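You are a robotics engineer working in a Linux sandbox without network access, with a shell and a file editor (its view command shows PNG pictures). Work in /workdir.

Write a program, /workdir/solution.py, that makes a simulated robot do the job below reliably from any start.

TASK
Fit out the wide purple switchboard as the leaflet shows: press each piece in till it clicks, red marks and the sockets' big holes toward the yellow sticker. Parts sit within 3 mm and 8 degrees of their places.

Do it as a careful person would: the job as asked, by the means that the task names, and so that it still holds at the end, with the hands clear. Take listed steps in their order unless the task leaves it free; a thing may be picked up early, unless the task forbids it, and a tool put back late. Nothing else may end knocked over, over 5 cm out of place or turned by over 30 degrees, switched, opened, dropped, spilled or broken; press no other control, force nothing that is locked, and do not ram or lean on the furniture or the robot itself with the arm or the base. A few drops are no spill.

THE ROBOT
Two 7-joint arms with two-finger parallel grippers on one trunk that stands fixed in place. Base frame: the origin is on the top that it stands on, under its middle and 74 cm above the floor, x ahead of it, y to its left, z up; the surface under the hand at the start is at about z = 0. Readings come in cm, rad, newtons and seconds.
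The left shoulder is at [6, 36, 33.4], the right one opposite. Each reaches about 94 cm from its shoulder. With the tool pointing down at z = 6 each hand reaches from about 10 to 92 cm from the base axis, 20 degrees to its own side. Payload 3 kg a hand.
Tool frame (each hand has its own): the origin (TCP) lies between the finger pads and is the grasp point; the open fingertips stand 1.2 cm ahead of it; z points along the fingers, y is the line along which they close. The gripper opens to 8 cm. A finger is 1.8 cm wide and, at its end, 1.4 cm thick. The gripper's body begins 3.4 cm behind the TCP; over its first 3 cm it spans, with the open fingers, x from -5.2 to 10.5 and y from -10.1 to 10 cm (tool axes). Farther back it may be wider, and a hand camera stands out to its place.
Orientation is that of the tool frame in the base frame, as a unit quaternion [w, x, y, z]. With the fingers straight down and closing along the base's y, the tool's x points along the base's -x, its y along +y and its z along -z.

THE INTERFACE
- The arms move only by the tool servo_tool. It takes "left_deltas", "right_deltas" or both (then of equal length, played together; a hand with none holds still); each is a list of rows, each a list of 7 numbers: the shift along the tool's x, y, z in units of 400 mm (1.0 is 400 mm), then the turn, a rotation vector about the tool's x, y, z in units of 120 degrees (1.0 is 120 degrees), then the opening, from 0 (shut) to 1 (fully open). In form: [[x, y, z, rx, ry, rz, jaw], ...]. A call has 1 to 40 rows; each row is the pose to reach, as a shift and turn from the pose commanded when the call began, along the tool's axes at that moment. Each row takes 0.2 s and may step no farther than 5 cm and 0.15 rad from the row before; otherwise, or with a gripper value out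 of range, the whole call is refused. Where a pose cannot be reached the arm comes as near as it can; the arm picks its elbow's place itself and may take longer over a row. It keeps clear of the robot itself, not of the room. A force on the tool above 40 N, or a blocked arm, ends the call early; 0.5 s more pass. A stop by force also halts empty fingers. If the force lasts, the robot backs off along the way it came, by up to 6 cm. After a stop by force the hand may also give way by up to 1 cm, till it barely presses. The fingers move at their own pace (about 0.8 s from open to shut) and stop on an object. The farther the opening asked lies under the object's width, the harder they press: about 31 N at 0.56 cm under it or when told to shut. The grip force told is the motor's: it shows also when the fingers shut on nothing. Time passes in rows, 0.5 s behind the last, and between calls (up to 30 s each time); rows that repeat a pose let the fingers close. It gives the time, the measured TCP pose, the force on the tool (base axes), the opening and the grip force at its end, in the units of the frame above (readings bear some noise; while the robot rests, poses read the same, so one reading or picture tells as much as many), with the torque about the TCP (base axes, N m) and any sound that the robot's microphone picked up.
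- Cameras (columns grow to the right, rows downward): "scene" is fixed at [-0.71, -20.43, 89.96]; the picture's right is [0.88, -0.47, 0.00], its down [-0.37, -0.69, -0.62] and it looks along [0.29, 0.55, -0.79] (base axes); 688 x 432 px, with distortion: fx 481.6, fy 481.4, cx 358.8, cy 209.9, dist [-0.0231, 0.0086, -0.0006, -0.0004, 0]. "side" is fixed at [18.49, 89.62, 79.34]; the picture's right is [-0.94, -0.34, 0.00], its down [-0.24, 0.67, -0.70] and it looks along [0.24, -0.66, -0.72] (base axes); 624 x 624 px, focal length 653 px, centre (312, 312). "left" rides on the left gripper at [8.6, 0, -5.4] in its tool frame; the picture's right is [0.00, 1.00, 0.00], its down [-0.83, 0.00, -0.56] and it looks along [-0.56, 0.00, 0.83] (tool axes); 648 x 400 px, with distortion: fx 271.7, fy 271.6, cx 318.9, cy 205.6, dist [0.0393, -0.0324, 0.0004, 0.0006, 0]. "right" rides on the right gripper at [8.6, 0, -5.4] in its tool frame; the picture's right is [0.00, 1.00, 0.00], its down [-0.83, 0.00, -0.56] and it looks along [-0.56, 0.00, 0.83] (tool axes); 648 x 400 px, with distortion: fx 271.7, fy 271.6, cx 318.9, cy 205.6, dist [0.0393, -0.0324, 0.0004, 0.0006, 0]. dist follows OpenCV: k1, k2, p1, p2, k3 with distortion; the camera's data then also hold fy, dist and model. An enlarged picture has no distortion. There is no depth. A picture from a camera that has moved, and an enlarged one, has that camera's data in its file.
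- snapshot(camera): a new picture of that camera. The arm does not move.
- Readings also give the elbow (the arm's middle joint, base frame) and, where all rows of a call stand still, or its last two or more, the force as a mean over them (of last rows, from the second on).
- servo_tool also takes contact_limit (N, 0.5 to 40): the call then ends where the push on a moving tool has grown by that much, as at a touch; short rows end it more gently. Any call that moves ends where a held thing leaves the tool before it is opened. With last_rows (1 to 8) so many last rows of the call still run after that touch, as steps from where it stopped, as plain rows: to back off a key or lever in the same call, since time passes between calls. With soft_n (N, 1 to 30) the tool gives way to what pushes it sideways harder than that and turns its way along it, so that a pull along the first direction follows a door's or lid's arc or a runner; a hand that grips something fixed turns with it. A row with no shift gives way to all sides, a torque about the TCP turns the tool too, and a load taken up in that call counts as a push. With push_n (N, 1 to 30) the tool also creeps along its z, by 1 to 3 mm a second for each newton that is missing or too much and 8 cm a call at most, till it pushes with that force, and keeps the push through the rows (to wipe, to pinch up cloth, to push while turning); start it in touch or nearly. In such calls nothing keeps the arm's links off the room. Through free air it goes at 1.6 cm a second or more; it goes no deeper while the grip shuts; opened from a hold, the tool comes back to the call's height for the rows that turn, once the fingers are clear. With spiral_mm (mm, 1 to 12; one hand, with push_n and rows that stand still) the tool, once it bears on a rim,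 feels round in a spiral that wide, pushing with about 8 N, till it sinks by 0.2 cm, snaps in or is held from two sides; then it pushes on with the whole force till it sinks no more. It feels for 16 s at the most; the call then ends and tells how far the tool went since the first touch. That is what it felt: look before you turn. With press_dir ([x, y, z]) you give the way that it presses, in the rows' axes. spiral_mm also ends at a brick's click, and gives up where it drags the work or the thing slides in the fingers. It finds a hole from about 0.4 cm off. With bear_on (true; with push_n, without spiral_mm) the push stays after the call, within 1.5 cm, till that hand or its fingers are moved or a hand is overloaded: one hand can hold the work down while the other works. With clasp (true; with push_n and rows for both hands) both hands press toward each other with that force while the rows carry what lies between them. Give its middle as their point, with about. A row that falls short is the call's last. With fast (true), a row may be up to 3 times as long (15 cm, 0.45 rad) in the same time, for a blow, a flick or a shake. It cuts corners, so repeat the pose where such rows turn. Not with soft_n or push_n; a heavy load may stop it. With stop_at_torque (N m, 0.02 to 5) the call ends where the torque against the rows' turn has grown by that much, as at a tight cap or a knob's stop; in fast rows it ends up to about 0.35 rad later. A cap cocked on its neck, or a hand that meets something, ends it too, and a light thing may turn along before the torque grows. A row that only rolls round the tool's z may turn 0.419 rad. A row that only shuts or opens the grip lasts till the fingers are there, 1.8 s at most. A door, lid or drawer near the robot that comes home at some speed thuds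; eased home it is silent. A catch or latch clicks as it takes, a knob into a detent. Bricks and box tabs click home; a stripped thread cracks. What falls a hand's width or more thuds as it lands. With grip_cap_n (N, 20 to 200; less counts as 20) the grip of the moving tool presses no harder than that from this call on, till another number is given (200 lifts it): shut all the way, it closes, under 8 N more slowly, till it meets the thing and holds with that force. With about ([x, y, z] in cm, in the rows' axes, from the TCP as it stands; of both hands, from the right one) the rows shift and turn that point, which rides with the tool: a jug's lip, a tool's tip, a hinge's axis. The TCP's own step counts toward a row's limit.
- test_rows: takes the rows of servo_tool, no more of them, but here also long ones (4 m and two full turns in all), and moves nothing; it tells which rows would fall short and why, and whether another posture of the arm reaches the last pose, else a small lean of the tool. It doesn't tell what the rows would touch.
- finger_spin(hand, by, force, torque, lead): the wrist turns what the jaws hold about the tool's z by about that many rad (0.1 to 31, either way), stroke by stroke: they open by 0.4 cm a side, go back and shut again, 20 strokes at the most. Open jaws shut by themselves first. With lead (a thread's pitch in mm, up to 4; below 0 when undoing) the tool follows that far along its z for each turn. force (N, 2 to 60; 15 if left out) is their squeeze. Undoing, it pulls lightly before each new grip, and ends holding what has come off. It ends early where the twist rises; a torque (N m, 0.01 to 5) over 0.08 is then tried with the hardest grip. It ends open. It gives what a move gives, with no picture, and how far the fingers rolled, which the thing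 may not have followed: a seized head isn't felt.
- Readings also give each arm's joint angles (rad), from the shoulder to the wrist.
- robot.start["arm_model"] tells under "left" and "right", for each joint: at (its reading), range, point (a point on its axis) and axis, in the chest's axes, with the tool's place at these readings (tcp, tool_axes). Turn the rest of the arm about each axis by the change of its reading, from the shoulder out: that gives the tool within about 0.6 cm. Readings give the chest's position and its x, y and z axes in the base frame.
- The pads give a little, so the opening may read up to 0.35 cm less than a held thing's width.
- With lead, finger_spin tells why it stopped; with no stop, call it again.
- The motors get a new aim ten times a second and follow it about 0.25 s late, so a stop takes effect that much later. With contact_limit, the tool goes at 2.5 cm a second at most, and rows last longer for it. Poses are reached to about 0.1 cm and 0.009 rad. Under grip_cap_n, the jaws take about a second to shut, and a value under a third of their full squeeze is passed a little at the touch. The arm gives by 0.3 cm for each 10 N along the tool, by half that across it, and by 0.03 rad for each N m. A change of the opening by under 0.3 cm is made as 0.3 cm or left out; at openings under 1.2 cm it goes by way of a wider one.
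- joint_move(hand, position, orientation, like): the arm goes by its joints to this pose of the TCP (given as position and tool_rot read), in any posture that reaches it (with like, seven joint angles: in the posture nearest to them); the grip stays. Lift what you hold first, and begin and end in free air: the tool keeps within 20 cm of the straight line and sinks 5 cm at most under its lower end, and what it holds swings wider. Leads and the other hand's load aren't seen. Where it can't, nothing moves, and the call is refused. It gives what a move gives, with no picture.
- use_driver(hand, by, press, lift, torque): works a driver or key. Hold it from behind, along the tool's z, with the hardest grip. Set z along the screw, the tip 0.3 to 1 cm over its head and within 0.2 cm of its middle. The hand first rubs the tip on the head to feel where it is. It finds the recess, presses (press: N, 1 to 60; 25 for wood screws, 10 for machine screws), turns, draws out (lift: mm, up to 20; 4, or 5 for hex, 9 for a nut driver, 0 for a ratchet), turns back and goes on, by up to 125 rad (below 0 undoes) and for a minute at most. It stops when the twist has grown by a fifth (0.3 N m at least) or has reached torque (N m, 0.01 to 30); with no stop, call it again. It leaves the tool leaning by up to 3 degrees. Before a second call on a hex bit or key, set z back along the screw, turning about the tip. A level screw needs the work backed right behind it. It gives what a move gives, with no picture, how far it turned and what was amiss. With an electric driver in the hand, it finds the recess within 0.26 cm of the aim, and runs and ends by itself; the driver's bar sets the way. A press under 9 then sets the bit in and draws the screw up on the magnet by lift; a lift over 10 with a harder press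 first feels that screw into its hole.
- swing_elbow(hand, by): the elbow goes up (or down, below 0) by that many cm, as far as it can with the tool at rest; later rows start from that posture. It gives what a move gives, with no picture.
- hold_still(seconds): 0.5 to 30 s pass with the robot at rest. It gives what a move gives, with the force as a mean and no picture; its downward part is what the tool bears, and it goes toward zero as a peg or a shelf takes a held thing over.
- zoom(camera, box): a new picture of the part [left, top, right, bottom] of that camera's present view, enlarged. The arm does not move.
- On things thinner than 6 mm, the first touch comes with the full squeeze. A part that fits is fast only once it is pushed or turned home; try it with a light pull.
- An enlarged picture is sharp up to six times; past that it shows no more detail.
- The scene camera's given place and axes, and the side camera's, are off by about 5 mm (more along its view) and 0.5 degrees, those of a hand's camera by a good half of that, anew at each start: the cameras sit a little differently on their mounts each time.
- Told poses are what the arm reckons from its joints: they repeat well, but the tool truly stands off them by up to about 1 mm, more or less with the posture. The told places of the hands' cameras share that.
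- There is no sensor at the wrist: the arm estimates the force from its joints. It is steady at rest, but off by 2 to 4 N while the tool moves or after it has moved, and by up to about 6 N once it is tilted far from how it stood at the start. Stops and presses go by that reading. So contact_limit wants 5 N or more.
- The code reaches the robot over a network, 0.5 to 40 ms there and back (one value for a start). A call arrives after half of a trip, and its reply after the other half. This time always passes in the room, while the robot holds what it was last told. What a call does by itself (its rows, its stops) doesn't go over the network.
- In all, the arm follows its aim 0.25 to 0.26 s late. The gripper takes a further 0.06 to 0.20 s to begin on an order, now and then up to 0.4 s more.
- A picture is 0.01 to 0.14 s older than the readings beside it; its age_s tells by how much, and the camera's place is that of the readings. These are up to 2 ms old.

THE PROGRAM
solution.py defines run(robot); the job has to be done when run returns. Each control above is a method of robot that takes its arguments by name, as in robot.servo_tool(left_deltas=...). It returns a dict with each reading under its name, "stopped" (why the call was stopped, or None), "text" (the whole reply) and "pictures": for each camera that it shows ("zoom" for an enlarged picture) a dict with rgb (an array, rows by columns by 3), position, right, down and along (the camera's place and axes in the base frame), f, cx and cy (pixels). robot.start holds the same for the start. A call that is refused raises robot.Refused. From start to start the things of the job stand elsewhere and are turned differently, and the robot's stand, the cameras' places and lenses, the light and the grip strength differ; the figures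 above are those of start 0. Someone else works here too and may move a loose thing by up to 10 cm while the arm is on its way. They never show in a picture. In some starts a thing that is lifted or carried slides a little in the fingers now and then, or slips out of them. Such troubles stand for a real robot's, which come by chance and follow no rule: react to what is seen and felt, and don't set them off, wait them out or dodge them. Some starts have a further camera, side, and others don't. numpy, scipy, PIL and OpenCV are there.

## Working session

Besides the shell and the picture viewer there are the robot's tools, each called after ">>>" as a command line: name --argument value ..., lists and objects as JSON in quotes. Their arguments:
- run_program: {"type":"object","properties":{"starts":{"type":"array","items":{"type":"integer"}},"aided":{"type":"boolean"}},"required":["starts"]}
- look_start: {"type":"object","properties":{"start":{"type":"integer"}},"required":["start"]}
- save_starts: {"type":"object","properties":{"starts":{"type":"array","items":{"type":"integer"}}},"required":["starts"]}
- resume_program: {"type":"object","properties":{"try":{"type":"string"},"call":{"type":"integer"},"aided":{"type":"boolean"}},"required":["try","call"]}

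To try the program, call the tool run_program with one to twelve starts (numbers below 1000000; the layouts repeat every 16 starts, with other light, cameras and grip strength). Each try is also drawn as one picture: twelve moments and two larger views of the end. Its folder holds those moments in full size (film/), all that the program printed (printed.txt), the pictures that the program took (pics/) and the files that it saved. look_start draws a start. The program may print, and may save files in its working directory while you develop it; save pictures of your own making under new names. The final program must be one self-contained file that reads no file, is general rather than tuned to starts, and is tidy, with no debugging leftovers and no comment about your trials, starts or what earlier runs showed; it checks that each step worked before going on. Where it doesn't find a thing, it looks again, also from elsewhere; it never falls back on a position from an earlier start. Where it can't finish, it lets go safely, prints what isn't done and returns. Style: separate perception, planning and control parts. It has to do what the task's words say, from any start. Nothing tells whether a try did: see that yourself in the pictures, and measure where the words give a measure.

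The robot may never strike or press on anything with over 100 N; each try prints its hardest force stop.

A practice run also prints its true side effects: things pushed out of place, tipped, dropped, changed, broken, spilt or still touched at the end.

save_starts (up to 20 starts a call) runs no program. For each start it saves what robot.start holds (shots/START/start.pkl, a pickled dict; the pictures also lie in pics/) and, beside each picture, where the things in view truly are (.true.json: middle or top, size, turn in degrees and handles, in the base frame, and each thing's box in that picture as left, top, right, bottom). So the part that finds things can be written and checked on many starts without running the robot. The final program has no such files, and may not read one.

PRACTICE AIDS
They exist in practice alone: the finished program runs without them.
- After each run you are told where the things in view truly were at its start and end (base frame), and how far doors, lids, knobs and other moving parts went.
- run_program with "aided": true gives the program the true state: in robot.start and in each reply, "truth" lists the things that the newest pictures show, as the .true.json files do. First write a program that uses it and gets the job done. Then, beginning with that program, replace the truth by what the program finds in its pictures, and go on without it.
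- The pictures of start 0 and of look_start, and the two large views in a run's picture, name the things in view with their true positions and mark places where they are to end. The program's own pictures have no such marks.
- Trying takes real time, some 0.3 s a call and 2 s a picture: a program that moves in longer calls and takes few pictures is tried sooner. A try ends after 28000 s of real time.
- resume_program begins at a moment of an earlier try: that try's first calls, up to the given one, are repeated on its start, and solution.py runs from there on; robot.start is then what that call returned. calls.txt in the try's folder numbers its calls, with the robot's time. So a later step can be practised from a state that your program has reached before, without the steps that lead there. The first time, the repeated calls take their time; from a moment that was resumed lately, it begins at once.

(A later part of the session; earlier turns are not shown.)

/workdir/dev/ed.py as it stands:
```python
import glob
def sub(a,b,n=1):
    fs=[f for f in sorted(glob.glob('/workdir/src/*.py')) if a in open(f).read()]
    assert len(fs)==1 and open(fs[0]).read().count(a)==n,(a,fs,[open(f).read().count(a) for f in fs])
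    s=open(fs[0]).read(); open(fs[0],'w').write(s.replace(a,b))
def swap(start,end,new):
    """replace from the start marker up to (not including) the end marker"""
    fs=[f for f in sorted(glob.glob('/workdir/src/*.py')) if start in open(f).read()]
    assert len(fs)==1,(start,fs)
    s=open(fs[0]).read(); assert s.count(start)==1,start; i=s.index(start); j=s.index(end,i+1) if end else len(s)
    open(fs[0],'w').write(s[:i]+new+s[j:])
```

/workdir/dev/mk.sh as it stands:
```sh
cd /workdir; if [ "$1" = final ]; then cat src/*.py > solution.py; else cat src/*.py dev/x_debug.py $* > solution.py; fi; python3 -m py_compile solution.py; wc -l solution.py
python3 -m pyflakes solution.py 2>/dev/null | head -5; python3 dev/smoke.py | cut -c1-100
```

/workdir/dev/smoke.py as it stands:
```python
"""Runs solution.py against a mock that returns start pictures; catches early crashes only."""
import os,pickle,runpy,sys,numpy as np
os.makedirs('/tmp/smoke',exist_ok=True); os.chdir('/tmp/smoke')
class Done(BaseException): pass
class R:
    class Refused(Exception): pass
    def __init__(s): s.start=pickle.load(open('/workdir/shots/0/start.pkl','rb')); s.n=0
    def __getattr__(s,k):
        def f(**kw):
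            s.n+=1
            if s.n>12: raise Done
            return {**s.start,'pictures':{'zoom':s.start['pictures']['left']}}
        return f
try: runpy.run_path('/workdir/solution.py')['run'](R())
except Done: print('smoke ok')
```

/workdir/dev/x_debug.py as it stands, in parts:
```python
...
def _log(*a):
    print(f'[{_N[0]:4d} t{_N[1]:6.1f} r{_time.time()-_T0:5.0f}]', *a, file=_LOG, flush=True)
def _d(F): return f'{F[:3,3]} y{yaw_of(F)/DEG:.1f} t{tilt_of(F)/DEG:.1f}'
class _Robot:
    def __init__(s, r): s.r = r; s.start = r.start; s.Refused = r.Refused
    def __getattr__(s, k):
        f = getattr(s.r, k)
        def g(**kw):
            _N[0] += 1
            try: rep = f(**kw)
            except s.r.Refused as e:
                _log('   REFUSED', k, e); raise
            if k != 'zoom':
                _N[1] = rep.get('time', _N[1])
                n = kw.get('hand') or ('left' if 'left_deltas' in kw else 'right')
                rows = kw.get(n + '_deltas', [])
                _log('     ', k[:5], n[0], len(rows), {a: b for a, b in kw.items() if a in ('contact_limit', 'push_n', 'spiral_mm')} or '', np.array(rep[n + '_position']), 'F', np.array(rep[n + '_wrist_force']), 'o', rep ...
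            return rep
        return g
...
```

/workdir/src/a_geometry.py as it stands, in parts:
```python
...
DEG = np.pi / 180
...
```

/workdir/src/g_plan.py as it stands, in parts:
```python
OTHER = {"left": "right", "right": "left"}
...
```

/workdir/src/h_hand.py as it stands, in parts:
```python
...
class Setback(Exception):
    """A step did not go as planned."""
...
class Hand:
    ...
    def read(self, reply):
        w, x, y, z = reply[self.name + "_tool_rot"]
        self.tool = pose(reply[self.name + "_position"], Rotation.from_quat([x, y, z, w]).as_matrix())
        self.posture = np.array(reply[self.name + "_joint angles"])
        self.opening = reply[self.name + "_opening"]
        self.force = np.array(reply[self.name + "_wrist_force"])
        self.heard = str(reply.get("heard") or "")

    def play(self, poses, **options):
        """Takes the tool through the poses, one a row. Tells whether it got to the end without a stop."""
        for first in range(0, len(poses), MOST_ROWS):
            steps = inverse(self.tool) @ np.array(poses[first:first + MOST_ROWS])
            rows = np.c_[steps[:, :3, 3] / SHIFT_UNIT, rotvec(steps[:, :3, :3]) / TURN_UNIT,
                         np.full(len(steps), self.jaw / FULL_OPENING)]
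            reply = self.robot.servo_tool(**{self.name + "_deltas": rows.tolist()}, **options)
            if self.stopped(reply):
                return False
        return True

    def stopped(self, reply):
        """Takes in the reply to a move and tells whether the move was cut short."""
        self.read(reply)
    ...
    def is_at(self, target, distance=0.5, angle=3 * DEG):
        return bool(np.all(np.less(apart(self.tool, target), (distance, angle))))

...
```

```bash
cd /workdir; for s in 0 1 2 3 5 7; do echo == $s; grep -E "SETBACK|REFUSED|STAGE" runs/022_start$s/debug.txt | cut -c1-200; done; tail -22 runs/022_start2/debug.txt | cut -c1-220
```

```text
== 0
[  46 t  87.2 r  125] !!!!!! SETBACK the fingers did not close on the socket
[ 124 t 231.5 r  265] !!!!!! SETBACK a part slipped out of the left hand
[ 165 t 304.9 r  350]    REFUSED joint_move it found no way there; nothing moved
[ 167 t 307.2 r  352]    REFUSED joint_move it found no way there; nothing moved
[ 169 t 308.3 r  354]    REFUSED joint_move it found no way there; nothing moved
[ 185 t 331.2 r  384] transfer =========== switch (-3.6, -4, -1.35) right from [14.84 25.27 -0.  ] y-74.0 t0.0 cost 5.6 grasp 2.8 w 5.8 STAGE [33.  3.  0.] y-93.0 t0.0 (3.6s)
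[ 224 t 406.6 r  456] transfer =========== switch (0.0, -4, -1.35) right from [23.5  32.18 -0.  ] y115.6 t0.0 cost 2.5 grasp 0.0 w 2.7 STAGE [33.  3.  0.] y-48.2 t0.0 (2.5s)
[ 264 t 487.8 r  536]    REFUSED joint_move it found no way there; nothing moved
[ 266 t 489.3 r  537]    REFUSED joint_move it found no way there; nothing moved
[ 268 t 490.6 r  538]    REFUSED joint_move it found no way there; nothing moved
[ 270 t 492.1 r  538]    REFUSED joint_move it found no way there; nothing moved
[ 272 t 493.1 r  539]    REFUSED joint_move it found no way there; nothing moved
[ 272 t 493.1 r  539] !!!!!! SETBACK the left arm finds no free way
[ 273 t 493.1 r  543]    REFUSED joint_move it found no way there; nothing moved
[ 274 t 493.1 r  543]    REFUSED joint_move it found no way there; nothing moved
[ 276 t 498.3 r  545]    REFUSED joint_move it found no way there; nothing moved
[ 277 t 498.3 r  545]    REFUSED joint_move it found no way there; nothing moved
[ 279 t 499.5 r  546]    REFUSED joint_move it found no way there; nothing moved
[ 279 t 499.5 r  546] !!!!!! SETBACK the left arm finds no free way
[ 279 t 499.5 r  549] transfer =========== switch (3.6, -4, -1.35) right from [21.54 39.44 -0.  ] y58.9 t0.0 cost 4.0 grasp 1.5 w 2.7 STAGE [33.  3.  0.] y176.7 t0.0 (2.8s)
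[ 317 t 574.4 r  616] transfer =========== switch (7.2, -4, -1.35) left from [34.64 48.58 -0.  ] y-158.7 t0.0 cost 3.3 grasp 0.7 w 2.7 STAGE [33.  3.  0.] y-138.2 t0.0 (3.3s)
[ 431 t 777.4 r  883]    REFUSED joint_move it found no way there; nothing moved
[ 433 t 778.6 r  884]    REFUSED joint_move it found no way there; nothing moved
[ 435 t 779.9 r  886]    REFUSED joint_move it found no way there; nothing moved
[ 437 t 780.9 r  887]    REFUSED joint_move it found no way there; nothing moved
[ 438 t 780.9 r  887]    REFUSED joint_move it found no way there; nothing moved
[ 438 t 780.9 r  887] !!!!!! SETBACK the left arm finds no free way
[ 439 t 780.9 r  888]    REFUSED joint_move it found no way there; nothing moved
[ 440 t 780.9 r  888]    REFUSED joint_move it found no way there; nothing moved
[ 442 t 782.9 r  889]    REFUSED joint_move it found no way there; nothing moved
[ 444 t 783.9 r  891]    REFUSED joint_move it found no way there; nothing moved
[ 446 t 785.2 r  892]    REFUSED joint_move it found no way there; nothing moved
[ 446 t 785.2 r  892] !!!!!! SETBACK the left arm finds no free way
[ 454 t 799.9 r  910]    REFUSED joint_move it found no way there; nothing moved
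== 1
[ 224 t 387.1 r  449] transfer =========== blank (10.8, -4, -1.35) left from [55.2  32.88 -0.  ] y30.2 t0.0 cost 1.7 grasp 0.7 w 2.7 STAGE [ 33. -15.   0.] y-130.3 t0.0 (1.3s)
== 2
[  94 t 177.9 r  224] transfer =========== fuse holder (-10.8, 3, -1.35) right from [13.91 21.35 -0.  ] y158.5 t0.0 cost 2.5 grasp 1.5 w 5.8 STAGE [33.  6.  0.] y-135.1 t0.0 (2.2s)
[ 164 t 313.7 r  359]    REFUSED joint_move it found no way there; nothing moved
[ 165 t 313.7 r  359]    REFUSED joint_move it found no way there; nothing moved
[ 167 t 315.9 r  362]    REFUSED joint_move it found no way there; nothing moved
[ 169 t 317.4 r  363]    REFUSED joint_move it found no way there; nothing moved
[ 170 t 317.4 r  364]    REFUSED joint_move it found no way there; nothing moved
[ 170 t 317.4 r  364] !!!!!! SETBACK the left arm finds no free way
[ 210 t 397.0 r  440]    REFUSED joint_move it found no way there; nothing moved
[ 212 t 400.6 r  445]    REFUSED joint_move it found no way there; nothing moved
[ 214 t 402.2 r  447]    REFUSED joint_move it found no way there; nothing moved
[ 284 t 521.2 r  579]    REFUSED joint_move it found no way there; nothing moved
[ 286 t 522.3 r  581]    REFUSED joint_move it found no way there; nothing moved
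[ 288 t 524.3 r  583]    REFUSED joint_move it found no way there; nothing moved
[ 290 t 525.5 r  585]    REFUSED joint_move it found no way there; nothing moved
[ 291 t 525.5 r  585]    REFUSED joint_move it found no way there; nothing moved
[ 291 t 525.5 r  585] !!!!!! SETBACK the left arm finds no free way
[ 330 t 597.1 r  657]    REFUSED servo_tool row 1 steps farther than a row can; nothing moved
== 3
[ 105 t 191.7 r  249] transfer =========== fuse holder (-10.8, 3, -1.35) right from [12.87  1.08  0.  ] y116.8 t0.0 cost 2.5 grasp 0.7 w 2.7 STAGE [39. -9.  0.] y45.4 t0.0 (1.8s)
[ 213 t 382.6 r  446] transfer =========== switch (3.6, -4, -1.35) right from [19.95 26.88 -0.  ] y-160.7 t0.0 cost 4.0 grasp 2.0 w 2.7 STAGE [39. -9.  0.] y-134.5 t0.0 (2.4s)
[ 249 t 450.8 r  520] transfer =========== switch (7.2, -4, -1.35) right from [39.72 32.55 -0.  ] y-17.4 t0.0 cost 1.4 grasp 0.0 w 2.7 STAGE [39. -9.  0.] y-134.0 t0.0 (2.0s)
[ 283 t 514.6 r  586] transfer =========== blank (10.8, -4, -1.35) left from [54.4  42.56 -0.  ] y32.1 t0.0 cost 1.0 grasp 0.0 w 2.7 STAGE [39. -9.  0.] y46.2 t0.0 (1.3s)
== 5
[ 142 t 252.8 r  300]    REFUSED joint_move it found no way there; nothing moved
[ 144 t 254.0 r  301]    REFUSED joint_move it found no way there; nothing moved
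[ 146 t 255.0 r  302]    REFUSED joint_move it found no way there; nothing moved
[ 148 t 256.1 r  303]    REFUSED joint_move it found no way there; nothing moved
[ 150 t 257.1 r  305]    REFUSED joint_move it found no way there; nothing moved
[ 150 t 257.1 r  305] !!!!!! SETBACK the left arm finds no free way
[ 192 t 344.7 r  389]    REFUSED joint_move it found no way there; nothing moved
[ 194 t 345.9 r  391]    REFUSED joint_move it found no way there; nothing moved
[ 196 t 346.8 r  392]    REFUSED joint_move it found no way there; nothing moved
[ 198 t 348.1 r  393]    REFUSED joint_move it found no way there; nothing moved
[ 199 t 348.1 r  394]    REFUSED joint_move it found no way there; nothing moved
[ 199 t 348.1 r  394] !!!!!! SETBACK the left arm finds no free way
[ 241 t 433.8 r  479]    REFUSED joint_move it found no way there; nothing moved
[ 242 t 433.8 r  479]    REFUSED joint_move it found no way there; nothing moved
[ 244 t 435.4 r  482]    REFUSED joint_move it found no way there; nothing moved
[ 245 t 435.4 r  482]    REFUSED joint_move it found no way there; nothing moved
[ 246 t 435.4 r  482]    REFUSED joint_move it found no way there; nothing moved
[ 246 t 435.4 r  482] !!!!!! SETBACK the left arm finds no free way
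[ 247 t 435.4 r  483]    REFUSED joint_move it found no way there; nothing moved
[ 249 t 437.1 r  485]    REFUSED joint_move it found no way there; nothing moved
[ 250 t 437.1 r  485]    REFUSED joint_move it found no way there; nothing moved
[ 289 t 514.7 r  568] !!!!!! SETBACK the left hand does not reach the switch
[ 290 t 516.6 r  572] transfer =========== switch (7.2, -4, -1.35) left from [22.12 43.87 -0.  ] y47.2 t0.0 cost 4.4 grasp 1.5 w 5.8 STAGE [27. -3.  0.] y-44.9 t0.0 (2.6s)
[ 327 t 591.8 r  647]    REFUSED joint_move it found no way there; nothing moved
[ 329 t 593.2 r  648]    REFUSED joint_move it found no way there; nothing moved
[ 331 t 594.2 r  649]    REFUSED joint_move it found no way there; nothing moved
[ 333 t 595.7 r  650]    REFUSED joint_move it found no way there; nothing moved
[ 401 t 712.6 r  823] transfer =========== fuse (-10.8, 3, -0.95) right from [15.47 27.17 -0.  ] y-33.3 t0.0 cost 4.3 grasp 1.5 w 3.6 STAGE [33. -3.  0.] y-45.0 t0.0 (3.3s)
[ 405 t 722.1 r  835] !!!!!! SETBACK the fuse is not where it was
[ 418 t 733.7 r  883] transfer =========== fuse (-10.8, 3, -0.95) right from [15.33 27.3   0.  ] y-35.1 t0.0 cost 8.0 grasp 5.2 w 3.6 STAGE [33. -3.  0.] y-45.0 t0.0 (5.6s)
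== 7
[ 160 t 275.0 r  310] transfer =========== switch (0.0, -4, -1.35) right from [28.15 32.85 -0.  ] y169.7 t0.0 cost 1.8 grasp 0.0 w 2.7 STAGE [18.  9.  0.] y-135.7 t0.0 (2.5s)
[ 197 t 343.3 r  370] transfer =========== switch (3.6, -4, -1.35) right from [42.04 32.39 -0.  ] y-167.1 t0.0 cost 1.6 grasp 0.0 w 2.7 STAGE [18.  9.  0.] y-90.6 t0.0 (2.2s)
[ 233 t 411.1 r  432] transfer =========== switch (7.2, -4, -1.35) left from [24.93 42.02 -0.  ] y-85.0 t0.0 cost 3.7 grasp 2.2 w 2.7 STAGE [33. -9.  0.] y-135.5 t0.0 (2.7s)
[ 316 t 573.7 r  630]       servo r 1  [33.19 23.98  8.4 ] F [-1.   0.8 -2. ] o 1.64  
[ 317 t 575.0 r  631]       servo r 4 {'contact_limit': 12} [33.28 24.11  6.95] F [-0.5  1.2  0.6] o 1.64  
[ 318 t 579.1 r  636]       servo r 32 {'contact_limit': 28} [33.34 24.18  6.61] F [ 0.3 -0.5  2. ] o 1.64 stopped in row 18 (right hand): the force on the tool passed its limit at 40 N (the readings are from after the s
[ 319 t 580.6 r  638]       servo r 2  [33.25 24.09  8.9 ] F [-0.1  0.7 -2.3] o 6.37  
[ 320 t 580.6 r  639] board_tracked [37.49 34.88  4.91] y-91.2 t0.2 sup 0.94 n 77 (0.0s)
[ 320 t 580.6 r  639] part_in_place [33.27 24.13  3.58] y89.0 t0.2 sup 1.00 n 40 (0.1s)
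[ 320 t 580.6 r  639] height_in_place blank 0.015 (0.1s)
[ 321 t 582.1 r  640]       servo r 4  [33.33 24.05 13.99] F [ 0.4  0.2 -2.3] o 6.37  
[ 321 t 582.1 r  642] transfer =========== neon indicator (-10.8, -4, -1.35) left from [17.36  9.38 -0.  ] y7.2 t0.0 cost 8.0 grasp 0.0 w 5.8 direct (1.6s)
[ 322 t 586.1 r  645]       joint r 0  [ 54.78 -25.34  65.19] F [ 0.   1.  -1.5] o 6.37  
[ 323 t 587.3 r  646]       joint r 0  [ 46.16 -42.29  71.98] F [-0.5  1.3 -0.3] o 6.37  
[ 324 t 591.6 r  650]       joint l 0  [26.56  7.63 12.64] F [-3.6 -0.2  1.1] o 6.8  
[ 325 t 593.7 r  652]       joint l 0  [23.13  7.68 13.99] F [-1.8 -0.1  0.5] o 6.8  
[ 326 t 593.7 r  653] review neon indicator [17.57  9.39 -0.  ] y7.3 t0.0 (0.2s)
[ 327 t 595.2 r  654]       servo l 1  [23.12  7.67 13.97] F [-1.8  0.   0.5] o 7.11  
[ 328 t 596.4 r  655]       servo l 23 {'contact_limit': 12} [23.03  7.66 13.67] F [-1.9 -0.3  0.3] o 7.11  
[ 329 t 597.1 r  657]       servo l 40 {'contact_limit': 12} [23.04  7.66 13.67] F [-2.  -0.3  0.3] o 7.11  
[ 330 t 597.1 r  657]    REFUSED servo_tool row 1 steps farther than a row can; nothing moved
[ 331 t 598.0 r  658]       servo l 2  [23.35  7.65 14.01] F [-1.7 -0.8 -0.5] o 7.11  
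[ 332 t 600.5 r  660]       joint l 0  [31.52 25.22 21.63] F [-1.9  3.3  0.3] o 7.11  
[ 333 t 604.5 r  664]       joint l 0  [45.36 41.73 72.84] F [-0.2  0.3 -0.2] o 7.11  
[ 333 t 604.5 r  664] END
```

View /workdir/runs/022_start0/film.png

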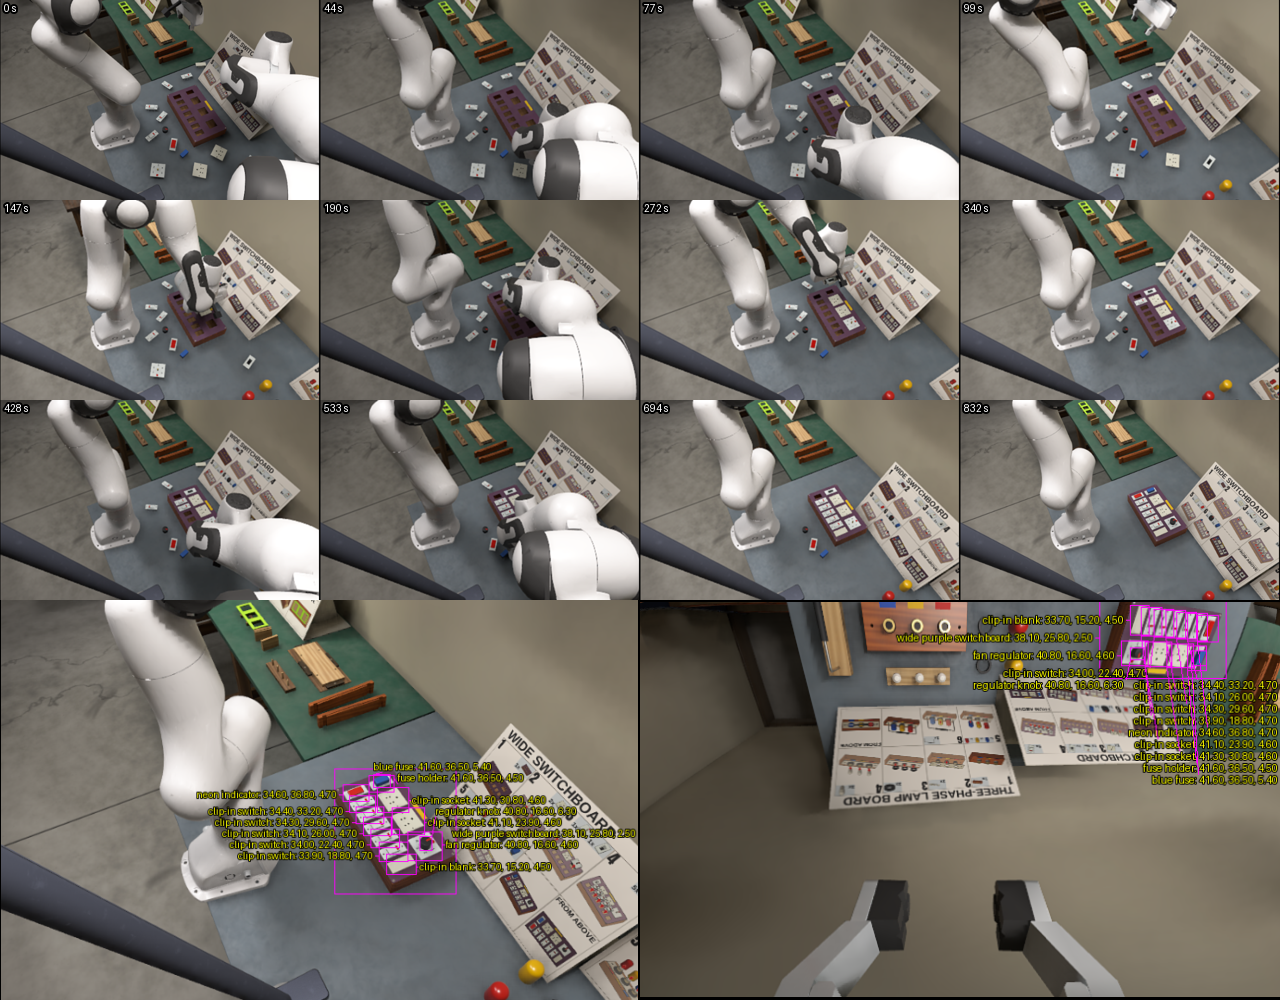

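```bash
cd /workdir; awk -F'[][ ]+' '$2>=156 && $2<=176' runs/022_start0/debug.txt | cut -c1-170; echo; awk -F'[][ ]+' '$2>=258 && $2<=283' runs/022_start0/debug.txt | cut -c1-170; sed -n 262,266p runs/022_start0/calls.txt | cut -c1-400
```

```text
[ 156 t 290.5 r  339] board_tracked [37.71 25.86  4.99] y-92.8 t0.3 sup 0.99 n 142 (0.0s)
[ 156 t 290.5 r  339] part_in_place [41.23 36.51  3.58] y-93.0 t0.2 sup 1.00 n 49 (0.1s)
[ 156 t 290.5 r  339] height_in_place fuse holder -0.003 (0.1s)
[ 157 t 292.0 r  340]       servo l 4  [41.31 36.65 13.97] F [-1.   0.4 -1.5] o 6.43  
[ 157 t 292.0 r  340] transfer =========== switch (-7.2, -4, -1.35) left from [47.08 49.47 -0.  ] y-96.8 t0.0 cost 5.2 grasp 0.0 w 5.8 direct (0.3s)
[ 158 t 293.7 r  341]       joint l 0  [47.09 49.54 13.97] F [-0.2 -0.8 -0.2] o 6.43  
[ 159 t 293.7 r  342] review switch [47.24 49.28 -0.  ] y-96.7 t0.0 (0.2s)
[ 160 t 294.8 r  343]       servo l 1  [47.09 49.49 13.97] F [-0.1 -0.8 -0.2] o 7.03  
[ 161 t 299.1 r  345]       servo l 19 {'contact_limit': 12} [47.25 49.25  5.24] F [0.4 0.8 1.4] o 7.03  
[ 162 t 301.8 r  346]       servo l 11 {'contact_limit': 12} [47.19 49.31  2.24] F [0.7 0.9 0.7] o 7.03  
[ 163 t 303.4 r  347]       servo l 1  [47.19 49.31  2.24] F [0.6 1.  0.6] o 5.72  
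[ 164 t 304.9 r  349]       servo l 5  [47.27 49.28 13.98] F [ 0.7 -0.7 -0.5] o 5.72  
[ 165 t 304.9 r  350]    REFUSED joint_move it found no way there; nothing moved
[ 166 t 307.2 r  352]       joint l 0  [55.85 47.31 19.61] F [-1.3  2.6 -0.5] o 5.72  
[ 167 t 307.2 r  352]    REFUSED joint_move it found no way there; nothing moved
[ 168 t 308.3 r  353]       joint l 0  [54.96 51.99 20.43] F [-0.4  0.  -0.1] o 5.72  
[ 169 t 308.3 r  354]    REFUSED joint_move it found no way there; nothing moved
[ 170 t 310.3 r  356]       joint l 0  [47.93 40.74 14.03] F [-0.3  1.1 -0.2] o 5.72  
[ 171 t 311.9 r  358]       joint l 0  [34.06 33.21 14.04] F [1.5 1.6 0.5] o 5.72  
[ 172 t 311.9 r  358] part_in_hand [34.07 33.28 11.76] y-93.0 t1.5 sup 0.99 n 64 (0.0s)
[ 172 t 311.9 r  358] sight_held hold [-0.05  0.    2.31] moved [-0.05  0.    0.09] turn [-0.29  1.25  0.22] (0.1s)
[ 172 t 311.9 r  358] board_near [37.73 25.87  4.99] y-92.8 t0.2 sup 0.97 n 389 (0.1s)
[ 173 t 314.4 r  361]       servo l 9 {'contact_limit': 12} [34.01 33.14 10.25] F [0.5 0.9 1.4] o 5.72  
[ 174 t 316.4 r  363]       servo l 8 {'contact_limit': 12} [34.06 33.19  8.04] F [-0.6  2.4  0.6] o 5.72  
[ 175 t 316.4 r  364] part_in_hand [34.09 33.3   5.77] y-92.6 t0.5 sup 0.95 n 61 (0.1s)
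[ 175 t 316.4 r  364] sight_held hold [-0.03  0.    2.32] moved [ 0.02 -0.    0.  ] turn [-0.23 -0.03 -0.06] (0.1s)
[ 175 t 316.4 r  364] board_tracked [37.76 25.89  4.99] y-92.7 t0.2 sup 0.96 n 138 (0.0s)
[ 176 t 320.1 r  368]       servo l 15 {'contact_limit': 7} [34.09 33.21  6.59] F [0.  0.8 2.3] o 5.72  

[ 258 t 475.2 r  524]       servo r 2  [33.77 26.04  8.84] F [-1.  -0.2  1. ] o 6.42  
[ 259 t 475.2 r  525] board_tracked [37.85 25.96  4.94] y-93.3 t0.1 sup 0.94 n 155 (0.0s)
[ 259 t 475.2 r  525] part_in_place [33.85 26.2   3.59] y-93.4 t0.1 sup 1.00 n 40 (0.1s)
[ 259 t 475.2 r  525] height_in_place switch 0.003 (0.2s)
[ 260 t 476.7 r  526]       servo r 4  [33.92 26.06 14.1 ] F [-1.8 -2.2 -0.1] o 6.42  
[ 260 t 476.7 r  529] transfer =========== switch (3.6, -4, -1.35) left from [34.64 48.58 -0.  ] y-158.7 t0.0 cost 6.5 grasp 0.0 w 5.8 direct (3.0s)
[ 261 t 481.9 r  532]       joint r 0  [ 54.53 -23.64  65.6 ] F [-0.5 -1.4 -0.8] o 6.42  
[ 262 t 483.1 r  533]       joint r 0  [ 46.29 -42.27  72.01] F [-1.3 -1.7  0.8] o 6.42  
[ 263 t 487.8 r  536]       joint l 0  [48.81 25.82 22.22] F [0.5 0.3 1.9] o 6.43  
[ 264 t 487.8 r  536]    REFUSED joint_move it found no way there; nothing moved
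[ 265 t 489.3 r  537]       joint l 0  [44.73 40.54 14.63] F [ 1.6 -1.1  0.2] o 6.43  
[ 266 t 489.3 r  537]    REFUSED joint_move it found no way there; nothing moved
[ 267 t 490.6 r  537]       joint l 0  [43.   47.02 12.76] F [ 0.7 -0.7  0.7] o 6.43  
[ 268 t 490.6 r  538]    REFUSED joint_move it found no way there; nothing moved
[ 269 t 492.1 r  538]       joint l 0  [36.69 47.16 12.01] F [2.1 0.4 1.2] o 6.43  
[ 270 t 492.1 r  538]    REFUSED joint_move it found no way there; nothing moved
[ 271 t 493.1 r  539]       joint l 0  [36.99 49.17 14.18] F [ 0.9  0.2 -0.5] o 6.43  
[ 272 t 493.1 r  539]    REFUSED joint_move it found no way there; nothing moved
[ 272 t 493.1 r  539] !!!!!! SETBACK the left arm finds no free way
[ 272 t 493.1 r  542] transfer =========== switch (3.6, -4, -1.35) left from [34.64 48.58 -0.  ] y-158.7 t0.0 cost 6.9 grasp 0.0 w 5.8 direct (2.9s)
[ 273 t 493.1 r  543]    REFUSED joint_move it found no way there; nothing moved
[ 274 t 493.1 r  543]    REFUSED joint_move it found no way there; nothing moved
[ 275 t 498.3 r  545]       joint l 0  [36.95 50.32 13.73] F [ 1.5 -0.5 -0.4] o 6.43  
[ 276 t 498.3 r  545]    REFUSED joint_move it found no way there; nothing moved
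[ 277 t 498.3 r  545]    REFUSED joint_move it found no way there; nothing moved
[ 278 t 499.5 r  546]       joint l 0  [36.29 53.67 13.17] F [-0.3 -0.5  0.1] o 6.43  
[ 279 t 499.5 r  546]    REFUSED joint_move it found no way there; nothing moved
[ 279 t 499.5 r  546] !!!!!! SETBACK the left arm finds no free way
[ 279 t 499.5 r  549] transfer =========== switch (3.6, -4, -1.35) right from [21.54 39.44 -0.  ] y58.9 t0.0 cost 4.0 grasp 1.5 w 2.7 STAGE [33.  3.  0.] y176.7 t0.0 (2.8
[ 280 t 504.4 r  552]       joint l 0  [42.57 64.98 17.64] F [ 0.7 -0.1  0.6] o 6.43  
[ 281 t 507.9 r  554]       joint l 0  [42.7  34.37 75.81] F [0.  1.6 0.6] o 6.43  
[ 282 t 509.4 r  555]       joint r 0  [55.03 -2.05 63.73] F [-0.6 -1.2  0. ] o 6.42  
[ 283 t 511.5 r  556]       joint r 0  [23.12 38.46 14.08] F [-0.3 -2.1 -1.4] o 6.42  
262 490.6 s joint_move
263 492.1 s joint_move
264 493.1 s joint_move
265 498.3 s joint_move
266 499.5 s joint_move
```

```bash
cd /workdir; ls runs/022_start0 | grep -v '^z' ; sed -n 322,331p runs/022_start2/calls.txt | cut -c1-500; grep -n "def \|^import" dev/x_clear.py | head -20; ls runs/019_start13 runs/018_start0 | head -20
```

```text
calls.txt
debug.txt
film
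film.png
pics
printed.txt
solution.py
views.pkl
2:import pickle,time,re
3:def run(robot):
5:    def rows_to(h,poses):
runs/018_start0:
calls.txt
clear.pkl
film
film.png
pics
printed.txt
solution.py

runs/019_start13:
calls.txt
clear.pkl
film
film.png
pics
printed.txt
solution.py
```

```bash
cd /workdir; python3 - <<'E'
s=open('dev/x_debug.py').read()
s=s.replace("""                _log('   REFUSED', k, e); raise
""","""                _log('   REFUSED', k, e, np.array(kw.get('position', [])), np.array(kw.get('like', [])))
                if k == 'joint_move': _jump(kw, None)
                raise
            if k == 'joint_move': _jump(kw, rep)
            if k != 'zoom': _Q.update({n: rep[n + '_joint angles'] for n in OTHER})
""")
s=s.replace("rep.get('heard') or '')\n","rep.get('heard') or '', 'q', np.array(rep[n + '_joint angles']))\n")
s=s.replace("class _Robot:","""_Q = {}; _JUMPS = []
def _jump(kw, rep):
    _JUMPS.append(dict(kw, call=_N[0], before=dict(_Q), after=rep and rep[kw['hand'] + '_joint angles'])); _pickle.dump(_JUMPS, open('jumps.pkl', 'wb'))
class _Robot:""")
open('dev/x_debug.py','w').write(s)
E
cd dev; python3 - <<'E'
from ed import *
sub('''            if self.stopped(reply):
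                return False
        return True
''','''            if self.stopped(reply):
                return False
            if not self.is_at(poses[first + len(steps) - 1], 3, 6 * DEG):
                raise Setback(f"the {self.name} hand fell short")
        return True
''')
E
cd ..; bash dev/mk.sh
```

```text
1971 solution.py
Stopping: the left hand fell short.
Not fitted: socket, socket, regulator, fuse holder, switch, switch, switch, switch, switch, blank, n
```

>>> run_program --starts '[0,2,5,4,6,8,9,10]'

```text
start 0: the program ran to its end; ended at 1177 s after 609 calls; force stops 2, the hardest at 40 N; side effects: none; picture: runs/023_start0/film.png
truly, at the start (base frame, cm): wide purple switchboard middle [37.7, 25.7, 2.5], turned -93.0 degrees; clip-in switch middle [21.5, 39.4, 1.1], turned 59.0 degrees; clip-in switch middle [47.3, 49.3, 1.1], turned -97.0 degrees; clip-in switch middle [23.5, 32.2, 1.1], turned 116.0 degrees; clip-in switch middle [15.0, 25.2, 1.1], turned -74.0 degrees; clip-in switch middle [34.8, 48.4, 1.1], turned -159.0 degrees; clip-in blank middle [59.0, 53.4, 0.9], turned -113.0 degrees; neon indicator middle [21.4, 17.1, 1.1], turned 142.0 degrees; clip-in socket middle [25.5, 2.1, 0.8], turned 50.0 degrees; clip-in socket middle [36.7, 4.8, 0.8], turned 32.0 degrees; fan regulator middle [10.4, 9.7, 2.0], turned 147.0 degrees; fuse holder middle [45.2, -4.4, 0.9], turned 110.0 degrees; regulator knob middle [21.8, 25.5, 0.9], turned -139.0 degrees; blue fuse middle [23.3, 11.0, 1.4], turned -75.0 degrees; switchboard leaflet middle [61.9, 24.5, 13.3], turned -90.0 degrees; yellow lamp dome middle [44.0, -15.0, 2.9], turned -90.0 degrees
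truly, at the end (base frame, cm): wide purple switchboard middle [37.8, 26.1, 2.5], turned -93.0 degrees; clip-in switch middle [33.6, 22.7, 4.7], turned -93.0 degrees; clip-in switch middle [34.2, 33.5, 4.7], turned -93.0 degrees; clip-in switch middle [33.8, 26.3, 4.7], turned -93.0 degrees; clip-in switch middle [34.0, 29.9, 4.7], turned -93.0 degrees; clip-in switch middle [33.4, 19.1, 4.7], turned -93.0 degrees; clip-in blank middle [33.3, 15.5, 4.5], turned 87.0 degrees; neon indicator middle [34.4, 37.1, 4.7], turned 87.0 degrees; clip-in socket middle [40.7, 24.1, 4.6], turned -93.0 degrees; clip-in socket middle [41.1, 31.0, 4.6], turned -93.0 degrees; fan regulator middle [40.3, 16.8, 4.6], turned -93.0 degrees; fuse holder middle [41.4, 36.7, 4.5], turned 87.0 degrees; regulator knob middle [19.0, 25.7, 1.3], turned -95.0 degrees; blue fuse middle [41.5, 36.7, 5.4], turned -93.0 degrees
Not fitted: knob.

start 2: the program ran to its end; ended at 781 s after 436 calls; force stops 0; side effects: none; picture: runs/023_start2/film.png
truly, at the start (base frame, cm): wide purple switchboard middle [36.5, 34.5, 2.5], turned -90.0 degrees; clip-in switch middle [44.0, 54.4, 1.1], turned 28.0 degrees; clip-in switch middle [21.5, 52.8, 1.1], turned -78.0 degrees; clip-in switch middle [17.2, 59.2, 1.1], turned -71.0 degrees; clip-in switch middle [47.8, 39.9, 1.1], turned 7.0 degrees; clip-in switch middle [35.7, 59.9, 1.1], turned 131.0 degrees; clip-in blank middle [47.5, 62.4, 0.9], turned 97.0 degrees; neon indicator middle [17.4, 9.3, 1.1], turned -173.0 degrees; clip-in socket middle [22.1, 35.4, 0.8], turned -174.0 degrees; clip-in socket middle [33.3, 11.8, 0.8], turned -154.0 degrees; fan regulator middle [44.3, 12.4, 2.0], turned 123.0 degrees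; fuse holder middle [14.0, 21.3, 0.9], turned 159.0 degrees; regulator knob middle [20.8, 28.3, 0.9], turned 120.0 degrees; blue fuse middle [24.6, 47.5, 1.4], turned 1.0 degrees; yellow lamp dome middle [44.0, -5.0, 2.9], turned -90.0 degrees; switchboard leaflet middle [62.2, 34.0, 13.3], turned -90.0 degrees
truly, at the end (base frame, cm): wide purple switchboard middle [37.2, 34.5, 2.5], turned -90.0 degrees; clip-in switch middle [33.2, 41.7, 4.7], turned -90.0 degrees; clip-in switch middle [33.2, 30.9, 4.7], turned -90.0 degrees; clip-in switch middle [33.2, 27.3, 4.7], turned -90.0 degrees; clip-in switch middle [33.2, 34.5, 4.7], turned -89.0 degrees; clip-in switch middle [33.2, 38.1, 4.7], turned -90.0 degrees; clip-in blank middle [33.2, 23.7, 4.5], turned 90.0 degrees; neon indicator middle [33.2, 45.3, 4.7], turned -90.0 degrees; clip-in socket middle [40.2, 32.7, 4.6], turned -90.0 degrees; clip-in socket middle [40.2, 39.6, 4.6], turned -90.0 degrees; fan regulator middle [40.2, 25.4, 4.6], turned -90.0 degrees; fuse holder middle [40.2, 45.3, 4.5], turned -90.0 degrees; regulator knob middle [40.2, 25.4, 6.3], turned -88.0 degrees; blue fuse middle [40.3, 45.3, 5.4], turned -90.0 degrees
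All parts are fitted.

start 5: the program ran to its end; ended at 913 s after 477 calls; force stops 0; side effects: none; picture: runs/023_start5/film.png
truly, at the start (base frame, cm): wide purple switchboard middle [36.5, 19.5, 2.5], turned -90.0 degrees; clip-in switch middle [23.7, 12.1, 1.1], turned -16.0 degrees; clip-in switch middle [29.9, 41.2, 1.1], turned 113.0 degrees; clip-in switch middle [38.0, 38.2, 1.1], turned 85.0 degrees; clip-in switch middle [44.6, 46.5, 1.1], turned 21.0 degrees; clip-in switch middle [22.1, 43.9, 1.1], turned 47.0 degrees; clip-in blank middle [37.8, 44.7, 0.9], turned 153.0 degrees; neon indicator middle [39.3, 1.2, 1.1], turned -66.0 degrees; clip-in socket middle [28.0, -9.0, 0.8], turned 71.0 degrees; clip-in socket middle [15.4, -0.7, 0.8], turned -59.0 degrees; fan regulator middle [27.5, 0.8, 2.0], turned -86.0 degrees; fuse holder middle [39.7, -8.7, 0.9], turned -80.0 degrees; regulator knob middle [16.9, 12.1, 0.9], turned 99.0 degrees; blue fuse middle [15.4, 27.3, 1.4], turned -33.0 degrees; switchboard leaflet middle [60.1, 19.5, 13.3], turned -87.0 degrees; long side middle [50.0, 61.0, 2.0], turned -2.0 degrees
truly, at the end (base frame, cm): wide purple switchboard middle [37.0, 19.6, 2.5], turned -90.0 degrees; clip-in switch middle [33.0, 26.8, 4.7], turned -90.0 degrees; clip-in switch middle [33.0, 19.6, 4.7], turned -91.0 degrees; clip-in switch middle [33.0, 16.0, 4.7], turned -90.0 degrees; clip-in switch middle [33.0, 23.2, 4.7], turned -90.0 degrees; clip-in switch middle [32.9, 12.4, 4.7], turned -91.0 degrees; clip-in blank middle [32.9, 8.8, 4.5], turned 89.0 degrees; neon indicator middle [33.0, 30.4, 4.7], turned -90.0 degrees; clip-in socket middle [40.0, 17.8, 4.6], turned -90.0 degrees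; clip-in socket middle [40.0, 24.7, 4.6], turned -90.0 degrees; fan regulator middle [39.9, 10.5, 4.6], turned -91.0 degrees; fuse holder middle [40.0, 30.4, 4.5], turned -90.0 degrees; regulator knob middle [39.9, 10.5, 6.3], turned -86.0 degrees; blue fuse middle [40.0, 30.4, 5.4], turned -90.0 degrees
All parts are fitted.

start 4: the program ran to its end; ended at 1359 s after 679 calls; force stops 0; side effects: none; picture: runs/023_start4/film.png
truly, at the start (base frame, cm): wide purple switchboard middle [31.5, 9.5, 2.5], turned -90.0 degrees; clip-in switch middle [3.2, 23.2, 1.1], turned -168.0 degrees; clip-in switch middle [50.0, 36.6, 1.1], turned -64.0 degrees; clip-in switch middle [42.7, 24.4, 1.1], turned -173.0 degrees; clip-in switch middle [10.0, 17.3, 1.1], turned -171.0 degrees; clip-in switch middle [24.7, 34.3, 1.1], turned -142.0 degrees; clip-in blank middle [33.3, 33.2, 0.9], turned -75.0 degrees; neon indicator middle [44.9, -20.4, 1.1], turned -105.0 degrees; clip-in socket middle [14.3, -14.1, 0.8], turned 138.0 degrees; clip-in socket middle [27.4, -11.5, 0.8], turned -15.0 degrees; fan regulator middle [40.4, -10.0, 2.0], turned -105.0 degrees; fuse holder middle [30.5, -20.0, 0.9], turned 53.0 degrees; regulator knob middle [14.7, 7.0, 0.9], turned 34.0 degrees; blue fuse middle [20.2, 1.9, 1.4], turned 31.0 degrees; switchboard leaflet middle [56.9, 9.5, 13.3], turned -90.0 degrees; long side middle [45.0, 51.0, 2.0], turned -2.0 degrees
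truly, at the end (base frame, cm): wide purple switchboard middle [32.6, 9.5, 2.5], turned -89.0 degrees; clip-in switch middle [28.7, 2.2, 4.7], turned -89.0 degrees; clip-in switch middle [28.6, 9.4, 4.7], turned -89.0 degrees; clip-in switch middle [28.5, 16.6, 4.7], turned -89.0 degrees; clip-in switch middle [28.7, 5.8, 4.7], turned -89.0 degrees; clip-in switch middle [28.6, 13.0, 4.7], turned -89.0 degrees; clip-in blank middle [28.8, -1.4, 4.5], turned -89.0 degrees; neon indicator middle [28.4, 20.2, 4.7], turned -89.0 degrees; clip-in socket middle [35.7, 7.7, 4.6], turned -89.0 degrees; clip-in socket middle [35.5, 14.6, 4.6], turned -89.0 degrees; fan regulator middle [35.8, 0.4, 4.6], turned -89.0 degrees; fuse holder middle [35.7, 19.5, 6.2], turned 117.0 degrees; regulator knob middle [35.8, 0.4, 6.3], turned -91.0 degrees; blue fuse middle [33.0, -14.9, 1.4], turned -91.0 degrees
Not fitted: fuse holder, fuse.

start 6: the program ran to its end; ended at 935 s after 488 calls; force stops 1, the hardest at 40 N; side effects: none; picture: runs/023_start6/film.png
truly, at the start (base frame, cm): wide purple switchboard middle [37.7, 24.7, 2.5], turned -91.0 degrees; clip-in switch middle [16.2, 46.5, 1.1], turned -107.0 degrees; clip-in switch middle [42.2, 45.7, 1.1], turned 106.0 degrees; clip-in switch middle [10.5, 22.4, 1.1], turned -152.0 degrees; clip-in switch middle [59.8, 52.1, 1.1], turned -142.0 degrees; clip-in switch middle [20.8, 54.0, 1.1], turned 19.0 degrees; clip-in blank middle [21.0, 30.3, 0.9], turned -112.0 degrees; neon indicator middle [11.1, 4.6, 1.1], turned 130.0 degrees; clip-in socket middle [26.5, 4.8, 0.8], turned 8.0 degrees; clip-in socket middle [41.6, 5.2, 0.8], turned -96.0 degrees; fan regulator middle [43.9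, -3.3, 2.0], turned 77.0 degrees; fuse holder middle [32.4, -3.4, 0.9], turned 13.0 degrees; regulator knob middle [16.6, 19.5, 0.9], turned -110.0 degrees; blue fuse middle [22.4, 17.8, 1.4], turned 35.0 degrees; switchboard leaflet middle [61.9, 24.5, 13.3], turned -90.0 degrees; long side middle [50.0, 66.0, 2.0], turned -2.0 degrees
truly, at the end (base frame, cm): wide purple switchboard middle [38.7, 25.3, 2.5], turned -91.0 degrees; clip-in switch middle [34.7, 21.7, 4.7], turned -91.0 degrees; clip-in switch middle [34.8, 32.5, 4.7], turned -91.0 degrees; clip-in switch middle [34.8, 28.9, 4.7], turned -91.0 degrees; clip-in switch middle [34.6, 18.1, 4.7], turned -91.0 degrees; clip-in switch middle [34.7, 25.3, 4.7], turned -91.0 degrees; clip-in blank middle [34.6, 14.5, 4.5], turned -91.0 degrees; neon indicator middle [34.9, 36.1, 4.7], turned 89.0 degrees; clip-in socket middle [41.7, 23.4, 4.6], turned -91.0 degrees; clip-in socket middle [41.8, 30.3, 4.6], turned -91.0 degrees; fan regulator middle [41.6, 16.1, 4.6], turned -91.0 degrees; fuse holder middle [41.9, 36.0, 4.5], turned 89.0 degrees; regulator knob middle [41.6, 16.1, 6.3], turned -89.0 degrees; blue fuse middle [41.9, 36.0, 5.4], turned -91.0 degrees
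All parts are fitted.

start 8: the program ran to its end; ended at 586 s after 334 calls; force stops 0; side effects: none; picture: runs/023_start8/film.png
truly, at the start (base frame, cm): wide purple switchboard middle [35.4, 12.9, 2.5], turned -90.0 degrees; clip-in switch middle [29.1, 34.3, 1.1], turned -6.0 degrees; clip-in switch middle [21.2, 39.1, 1.1], turned -166.0 degrees; clip-in switch middle [56.7, 41.6, 1.1], turned -43.0 degrees; clip-in switch middle [13.1, 15.7, 1.1], turned -172.0 degrees; clip-in switch middle [24.3, 30.8, 1.1], turned -179.0 degrees; clip-in blank middle [41.5, 32.5, 0.9], turned -84.0 degrees; neon indicator middle [45.3, -5.6, 1.1], turned 120.0 degrees; clip-in socket middle [39.1, -16.7, 0.8], turned -1.0 degrees; clip-in socket middle [18.1, -1.0, 0.8], turned 159.0 degrees; fan regulator middle [54.8, -14.2, 2.0], turned -149.0 degrees; fuse holder middle [32.7, -7.2, 0.9], turned 77.0 degrees; regulator knob middle [23.7, 20.7, 0.9], turned -46.0 degrees; blue fuse middle [31.6, -17.6, 1.4], turned 31.0 degrees; switchboard leaflet middle [61.9, 14.5, 13.3], turned -90.0 degrees; long side middle [50.0, 56.0, 2.0], turned -2.0 degrees
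truly, at the end (base frame, cm): wide purple switchboard middle [35.9, 12.9, 2.5], turned -89.0 degrees; clip-in switch middle [31.7, 20.1, 4.7], turned -89.0 degrees; clip-in switch middle [32.0, 5.7, 4.7], turned -89.0 degrees; clip-in switch middle [31.9, 9.3, 4.7], turned -89.0 degrees; clip-in switch middle [31.9, 12.9, 4.7], turned -89.0 degrees; clip-in switch middle [31.8, 16.5, 4.7], turned -89.0 degrees; clip-in blank middle [32.1, 2.1, 4.5], turned -89.0 degrees; neon indicator middle [31.6, 23.7, 4.7], turned 91.0 degrees; clip-in socket middle [38.7, 18.1, 4.6], turned -89.0 degrees; clip-in socket middle [38.9, 11.2, 4.6], turned -89.0 degrees; fan regulator middle [39.1, 3.9, 4.6], turned -89.0 degrees; fuse holder middle [38.6, 23.8, 4.5], turned 91.0 degrees; regulator knob middle [39.1, 3.9, 6.3], turned -94.0 degrees; blue fuse middle [38.7, 23.8, 5.4], turned 91.0 degrees
All parts are fitted.

start 9: the program ran to its end; ended at 1305 s after 649 calls; force stops 0; side effects: sb neon is still touched; picture: runs/023_start9/film.png
truly, at the start (base frame, cm): wide purple switchboard middle [40.8, 10.9, 2.5], turned -88.0 degrees; clip-in switch middle [17.6, 26.3, 1.1], turned 170.0 degrees; clip-in switch middle [25.2, -1.2, 1.1], turned 5.0 degrees; clip-in switch middle [49.4, 32.2, 1.1], turned 2.0 degrees; clip-in switch middle [28.1, 29.4, 1.1], turned 78.0 degrees; clip-in switch middle [23.1, 16.0, 1.1], turned 164.0 degrees; clip-in blank middle [28.3, 36.5, 0.9], turned -77.0 degrees; neon indicator middle [6.7, -7.4, 1.1], turned 33.0 degrees; clip-in socket middle [28.2, -19.3, 0.8], turned -169.0 degrees; clip-in socket middle [38.0, -8.3, 0.8], turned -90.0 degrees; fan regulator middle [45.7, -10.7, 2.0],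 turned -99.0 degrees; fuse holder middle [17.8, 3.9, 0.9], turned -22.0 degrees; regulator knob middle [37.2, -22.5, 0.9], turned 89.0 degrees; blue fuse middle [24.2, -8.9, 1.4], turned -55.0 degrees; switchboard leaflet middle [61.2, 6.1, 13.3], turned -90.0 degrees; long side middle [50.0, 51.0, 2.0], turned -2.0 degrees
truly, at the end (base frame, cm): wide purple switchboard middle [41.3, 11.0, 2.5], turned -88.0 degrees; clip-in switch middle [21.0, 8.5, 1.3], turned -21.0 degrees; clip-in switch middle [37.2, 14.4, 4.7], turned -88.0 degrees; clip-in switch middle [37.3, 10.8, 4.7], turned -88.0 degrees; clip-in switch middle [37.4, 7.2, 4.7], turned -89.0 degrees; clip-in switch middle [37.0, 18.0, 4.7], turned -88.0 degrees; clip-in blank middle [37.7, 0.0, 4.5], turned -88.0 degrees; neon indicator middle [45.2, 41.5, 71.6], turned -91.0 degrees; clip-in socket middle [44.1, 16.2, 4.6], turned -88.0 degrees; clip-in socket middle [44.3, 9.3, 4.6], turned -88.0 degrees; fan regulator middle [44.6, 2.0, 4.7], turned -88.0 degrees; fuse holder middle [43.9, 21.9, 4.5], turned -88.0 degrees; regulator knob middle [37.2, -22.5, 0.9], turned 89.0 degrees; blue fuse middle [24.2, -8.9, 1.4], turned -55.0 degrees
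Stopping: the spot for the part is not bare.
Not fitted: regulator, switch, neon indicator, knob, fuse.

start 10: the program ran to its end; ended at 712 s after 395 calls; force stops 2, the hardest at 40 N; side effects: none; picture: runs/023_start10/film.png
truly, at the start (base frame, cm): wide purple switchboard middle [36.5, 24.5, 2.5], turned -90.0 degrees; clip-in switch middle [17.3, 47.7, 1.1], turned -108.0 degrees; clip-in switch middle [32.2, 45.6, 1.1], turned 110.0 degrees; clip-in switch middle [39.8, 44.5, 1.1], turned -6.0 degrees; clip-in switch middle [19.6, 29.2, 1.1], turned 52.0 degrees; clip-in switch middle [38.3, 52.1, 1.1], turned -92.0 degrees; clip-in blank middle [47.7, 50.6, 0.9], turned -30.0 degrees; neon indicator middle [15.5, -10.5, 1.1], turned 16.0 degrees; clip-in socket middle [29.1, -7.3, 0.8], turned 172.0 degrees; clip-in socket middle [29.2, 4.6, 0.8], turned 39.0 degrees; fan regulator middle [46.1, 4.1, 2.0], turned 43.0 degrees; fuse holder middle [15.7, 7.4, 0.9], turned 47.0 degrees; regulator knob middle [37.3, 2.2, 0.9], turned -6.0 degrees; blue fuse middle [19.0, -1.2, 1.4], turned -109.0 degrees; switchboard leaflet middle [61.9, 24.5, 13.3], turned -90.0 degrees; long side middle [50.0, 66.0, 2.0], turned -2.0 degrees
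truly, at the end (base frame, cm): wide purple switchboard middle [37.2, 24.8, 2.5], turned -89.0 degrees; clip-in switch middle [33.3, 17.5, 4.7], turned -89.0 degrees; clip-in switch middle [33.1, 28.3, 4.7], turned -89.0 degrees; clip-in switch middle [33.2, 21.1, 4.7], turned -89.0 degrees; clip-in switch middle [33.2, 24.7, 4.7], turned -89.0 degrees; clip-in switch middle [33.0, 31.9, 4.7], turned -89.0 degrees; clip-in blank middle [33.3, 13.9, 4.5], turned -89.0 degrees; neon indicator middle [33.0, 35.5, 4.7], turned 91.0 degrees; clip-in socket middle [40.1, 29.9, 4.6], turned -89.0 degrees; clip-in socket middle [40.2, 23.0, 4.6], turned -89.0 degrees; fan regulator middle [40.3, 15.7, 4.6], turned -89.0 degrees; fuse holder middle [40.0, 35.6, 4.5], turned -89.0 degrees; regulator knob middle [40.3, 15.7, 6.3], turned -88.0 degrees; blue fuse middle [40.0, 35.6, 5.4], turned -88.0 degrees
All parts are fitted.
```

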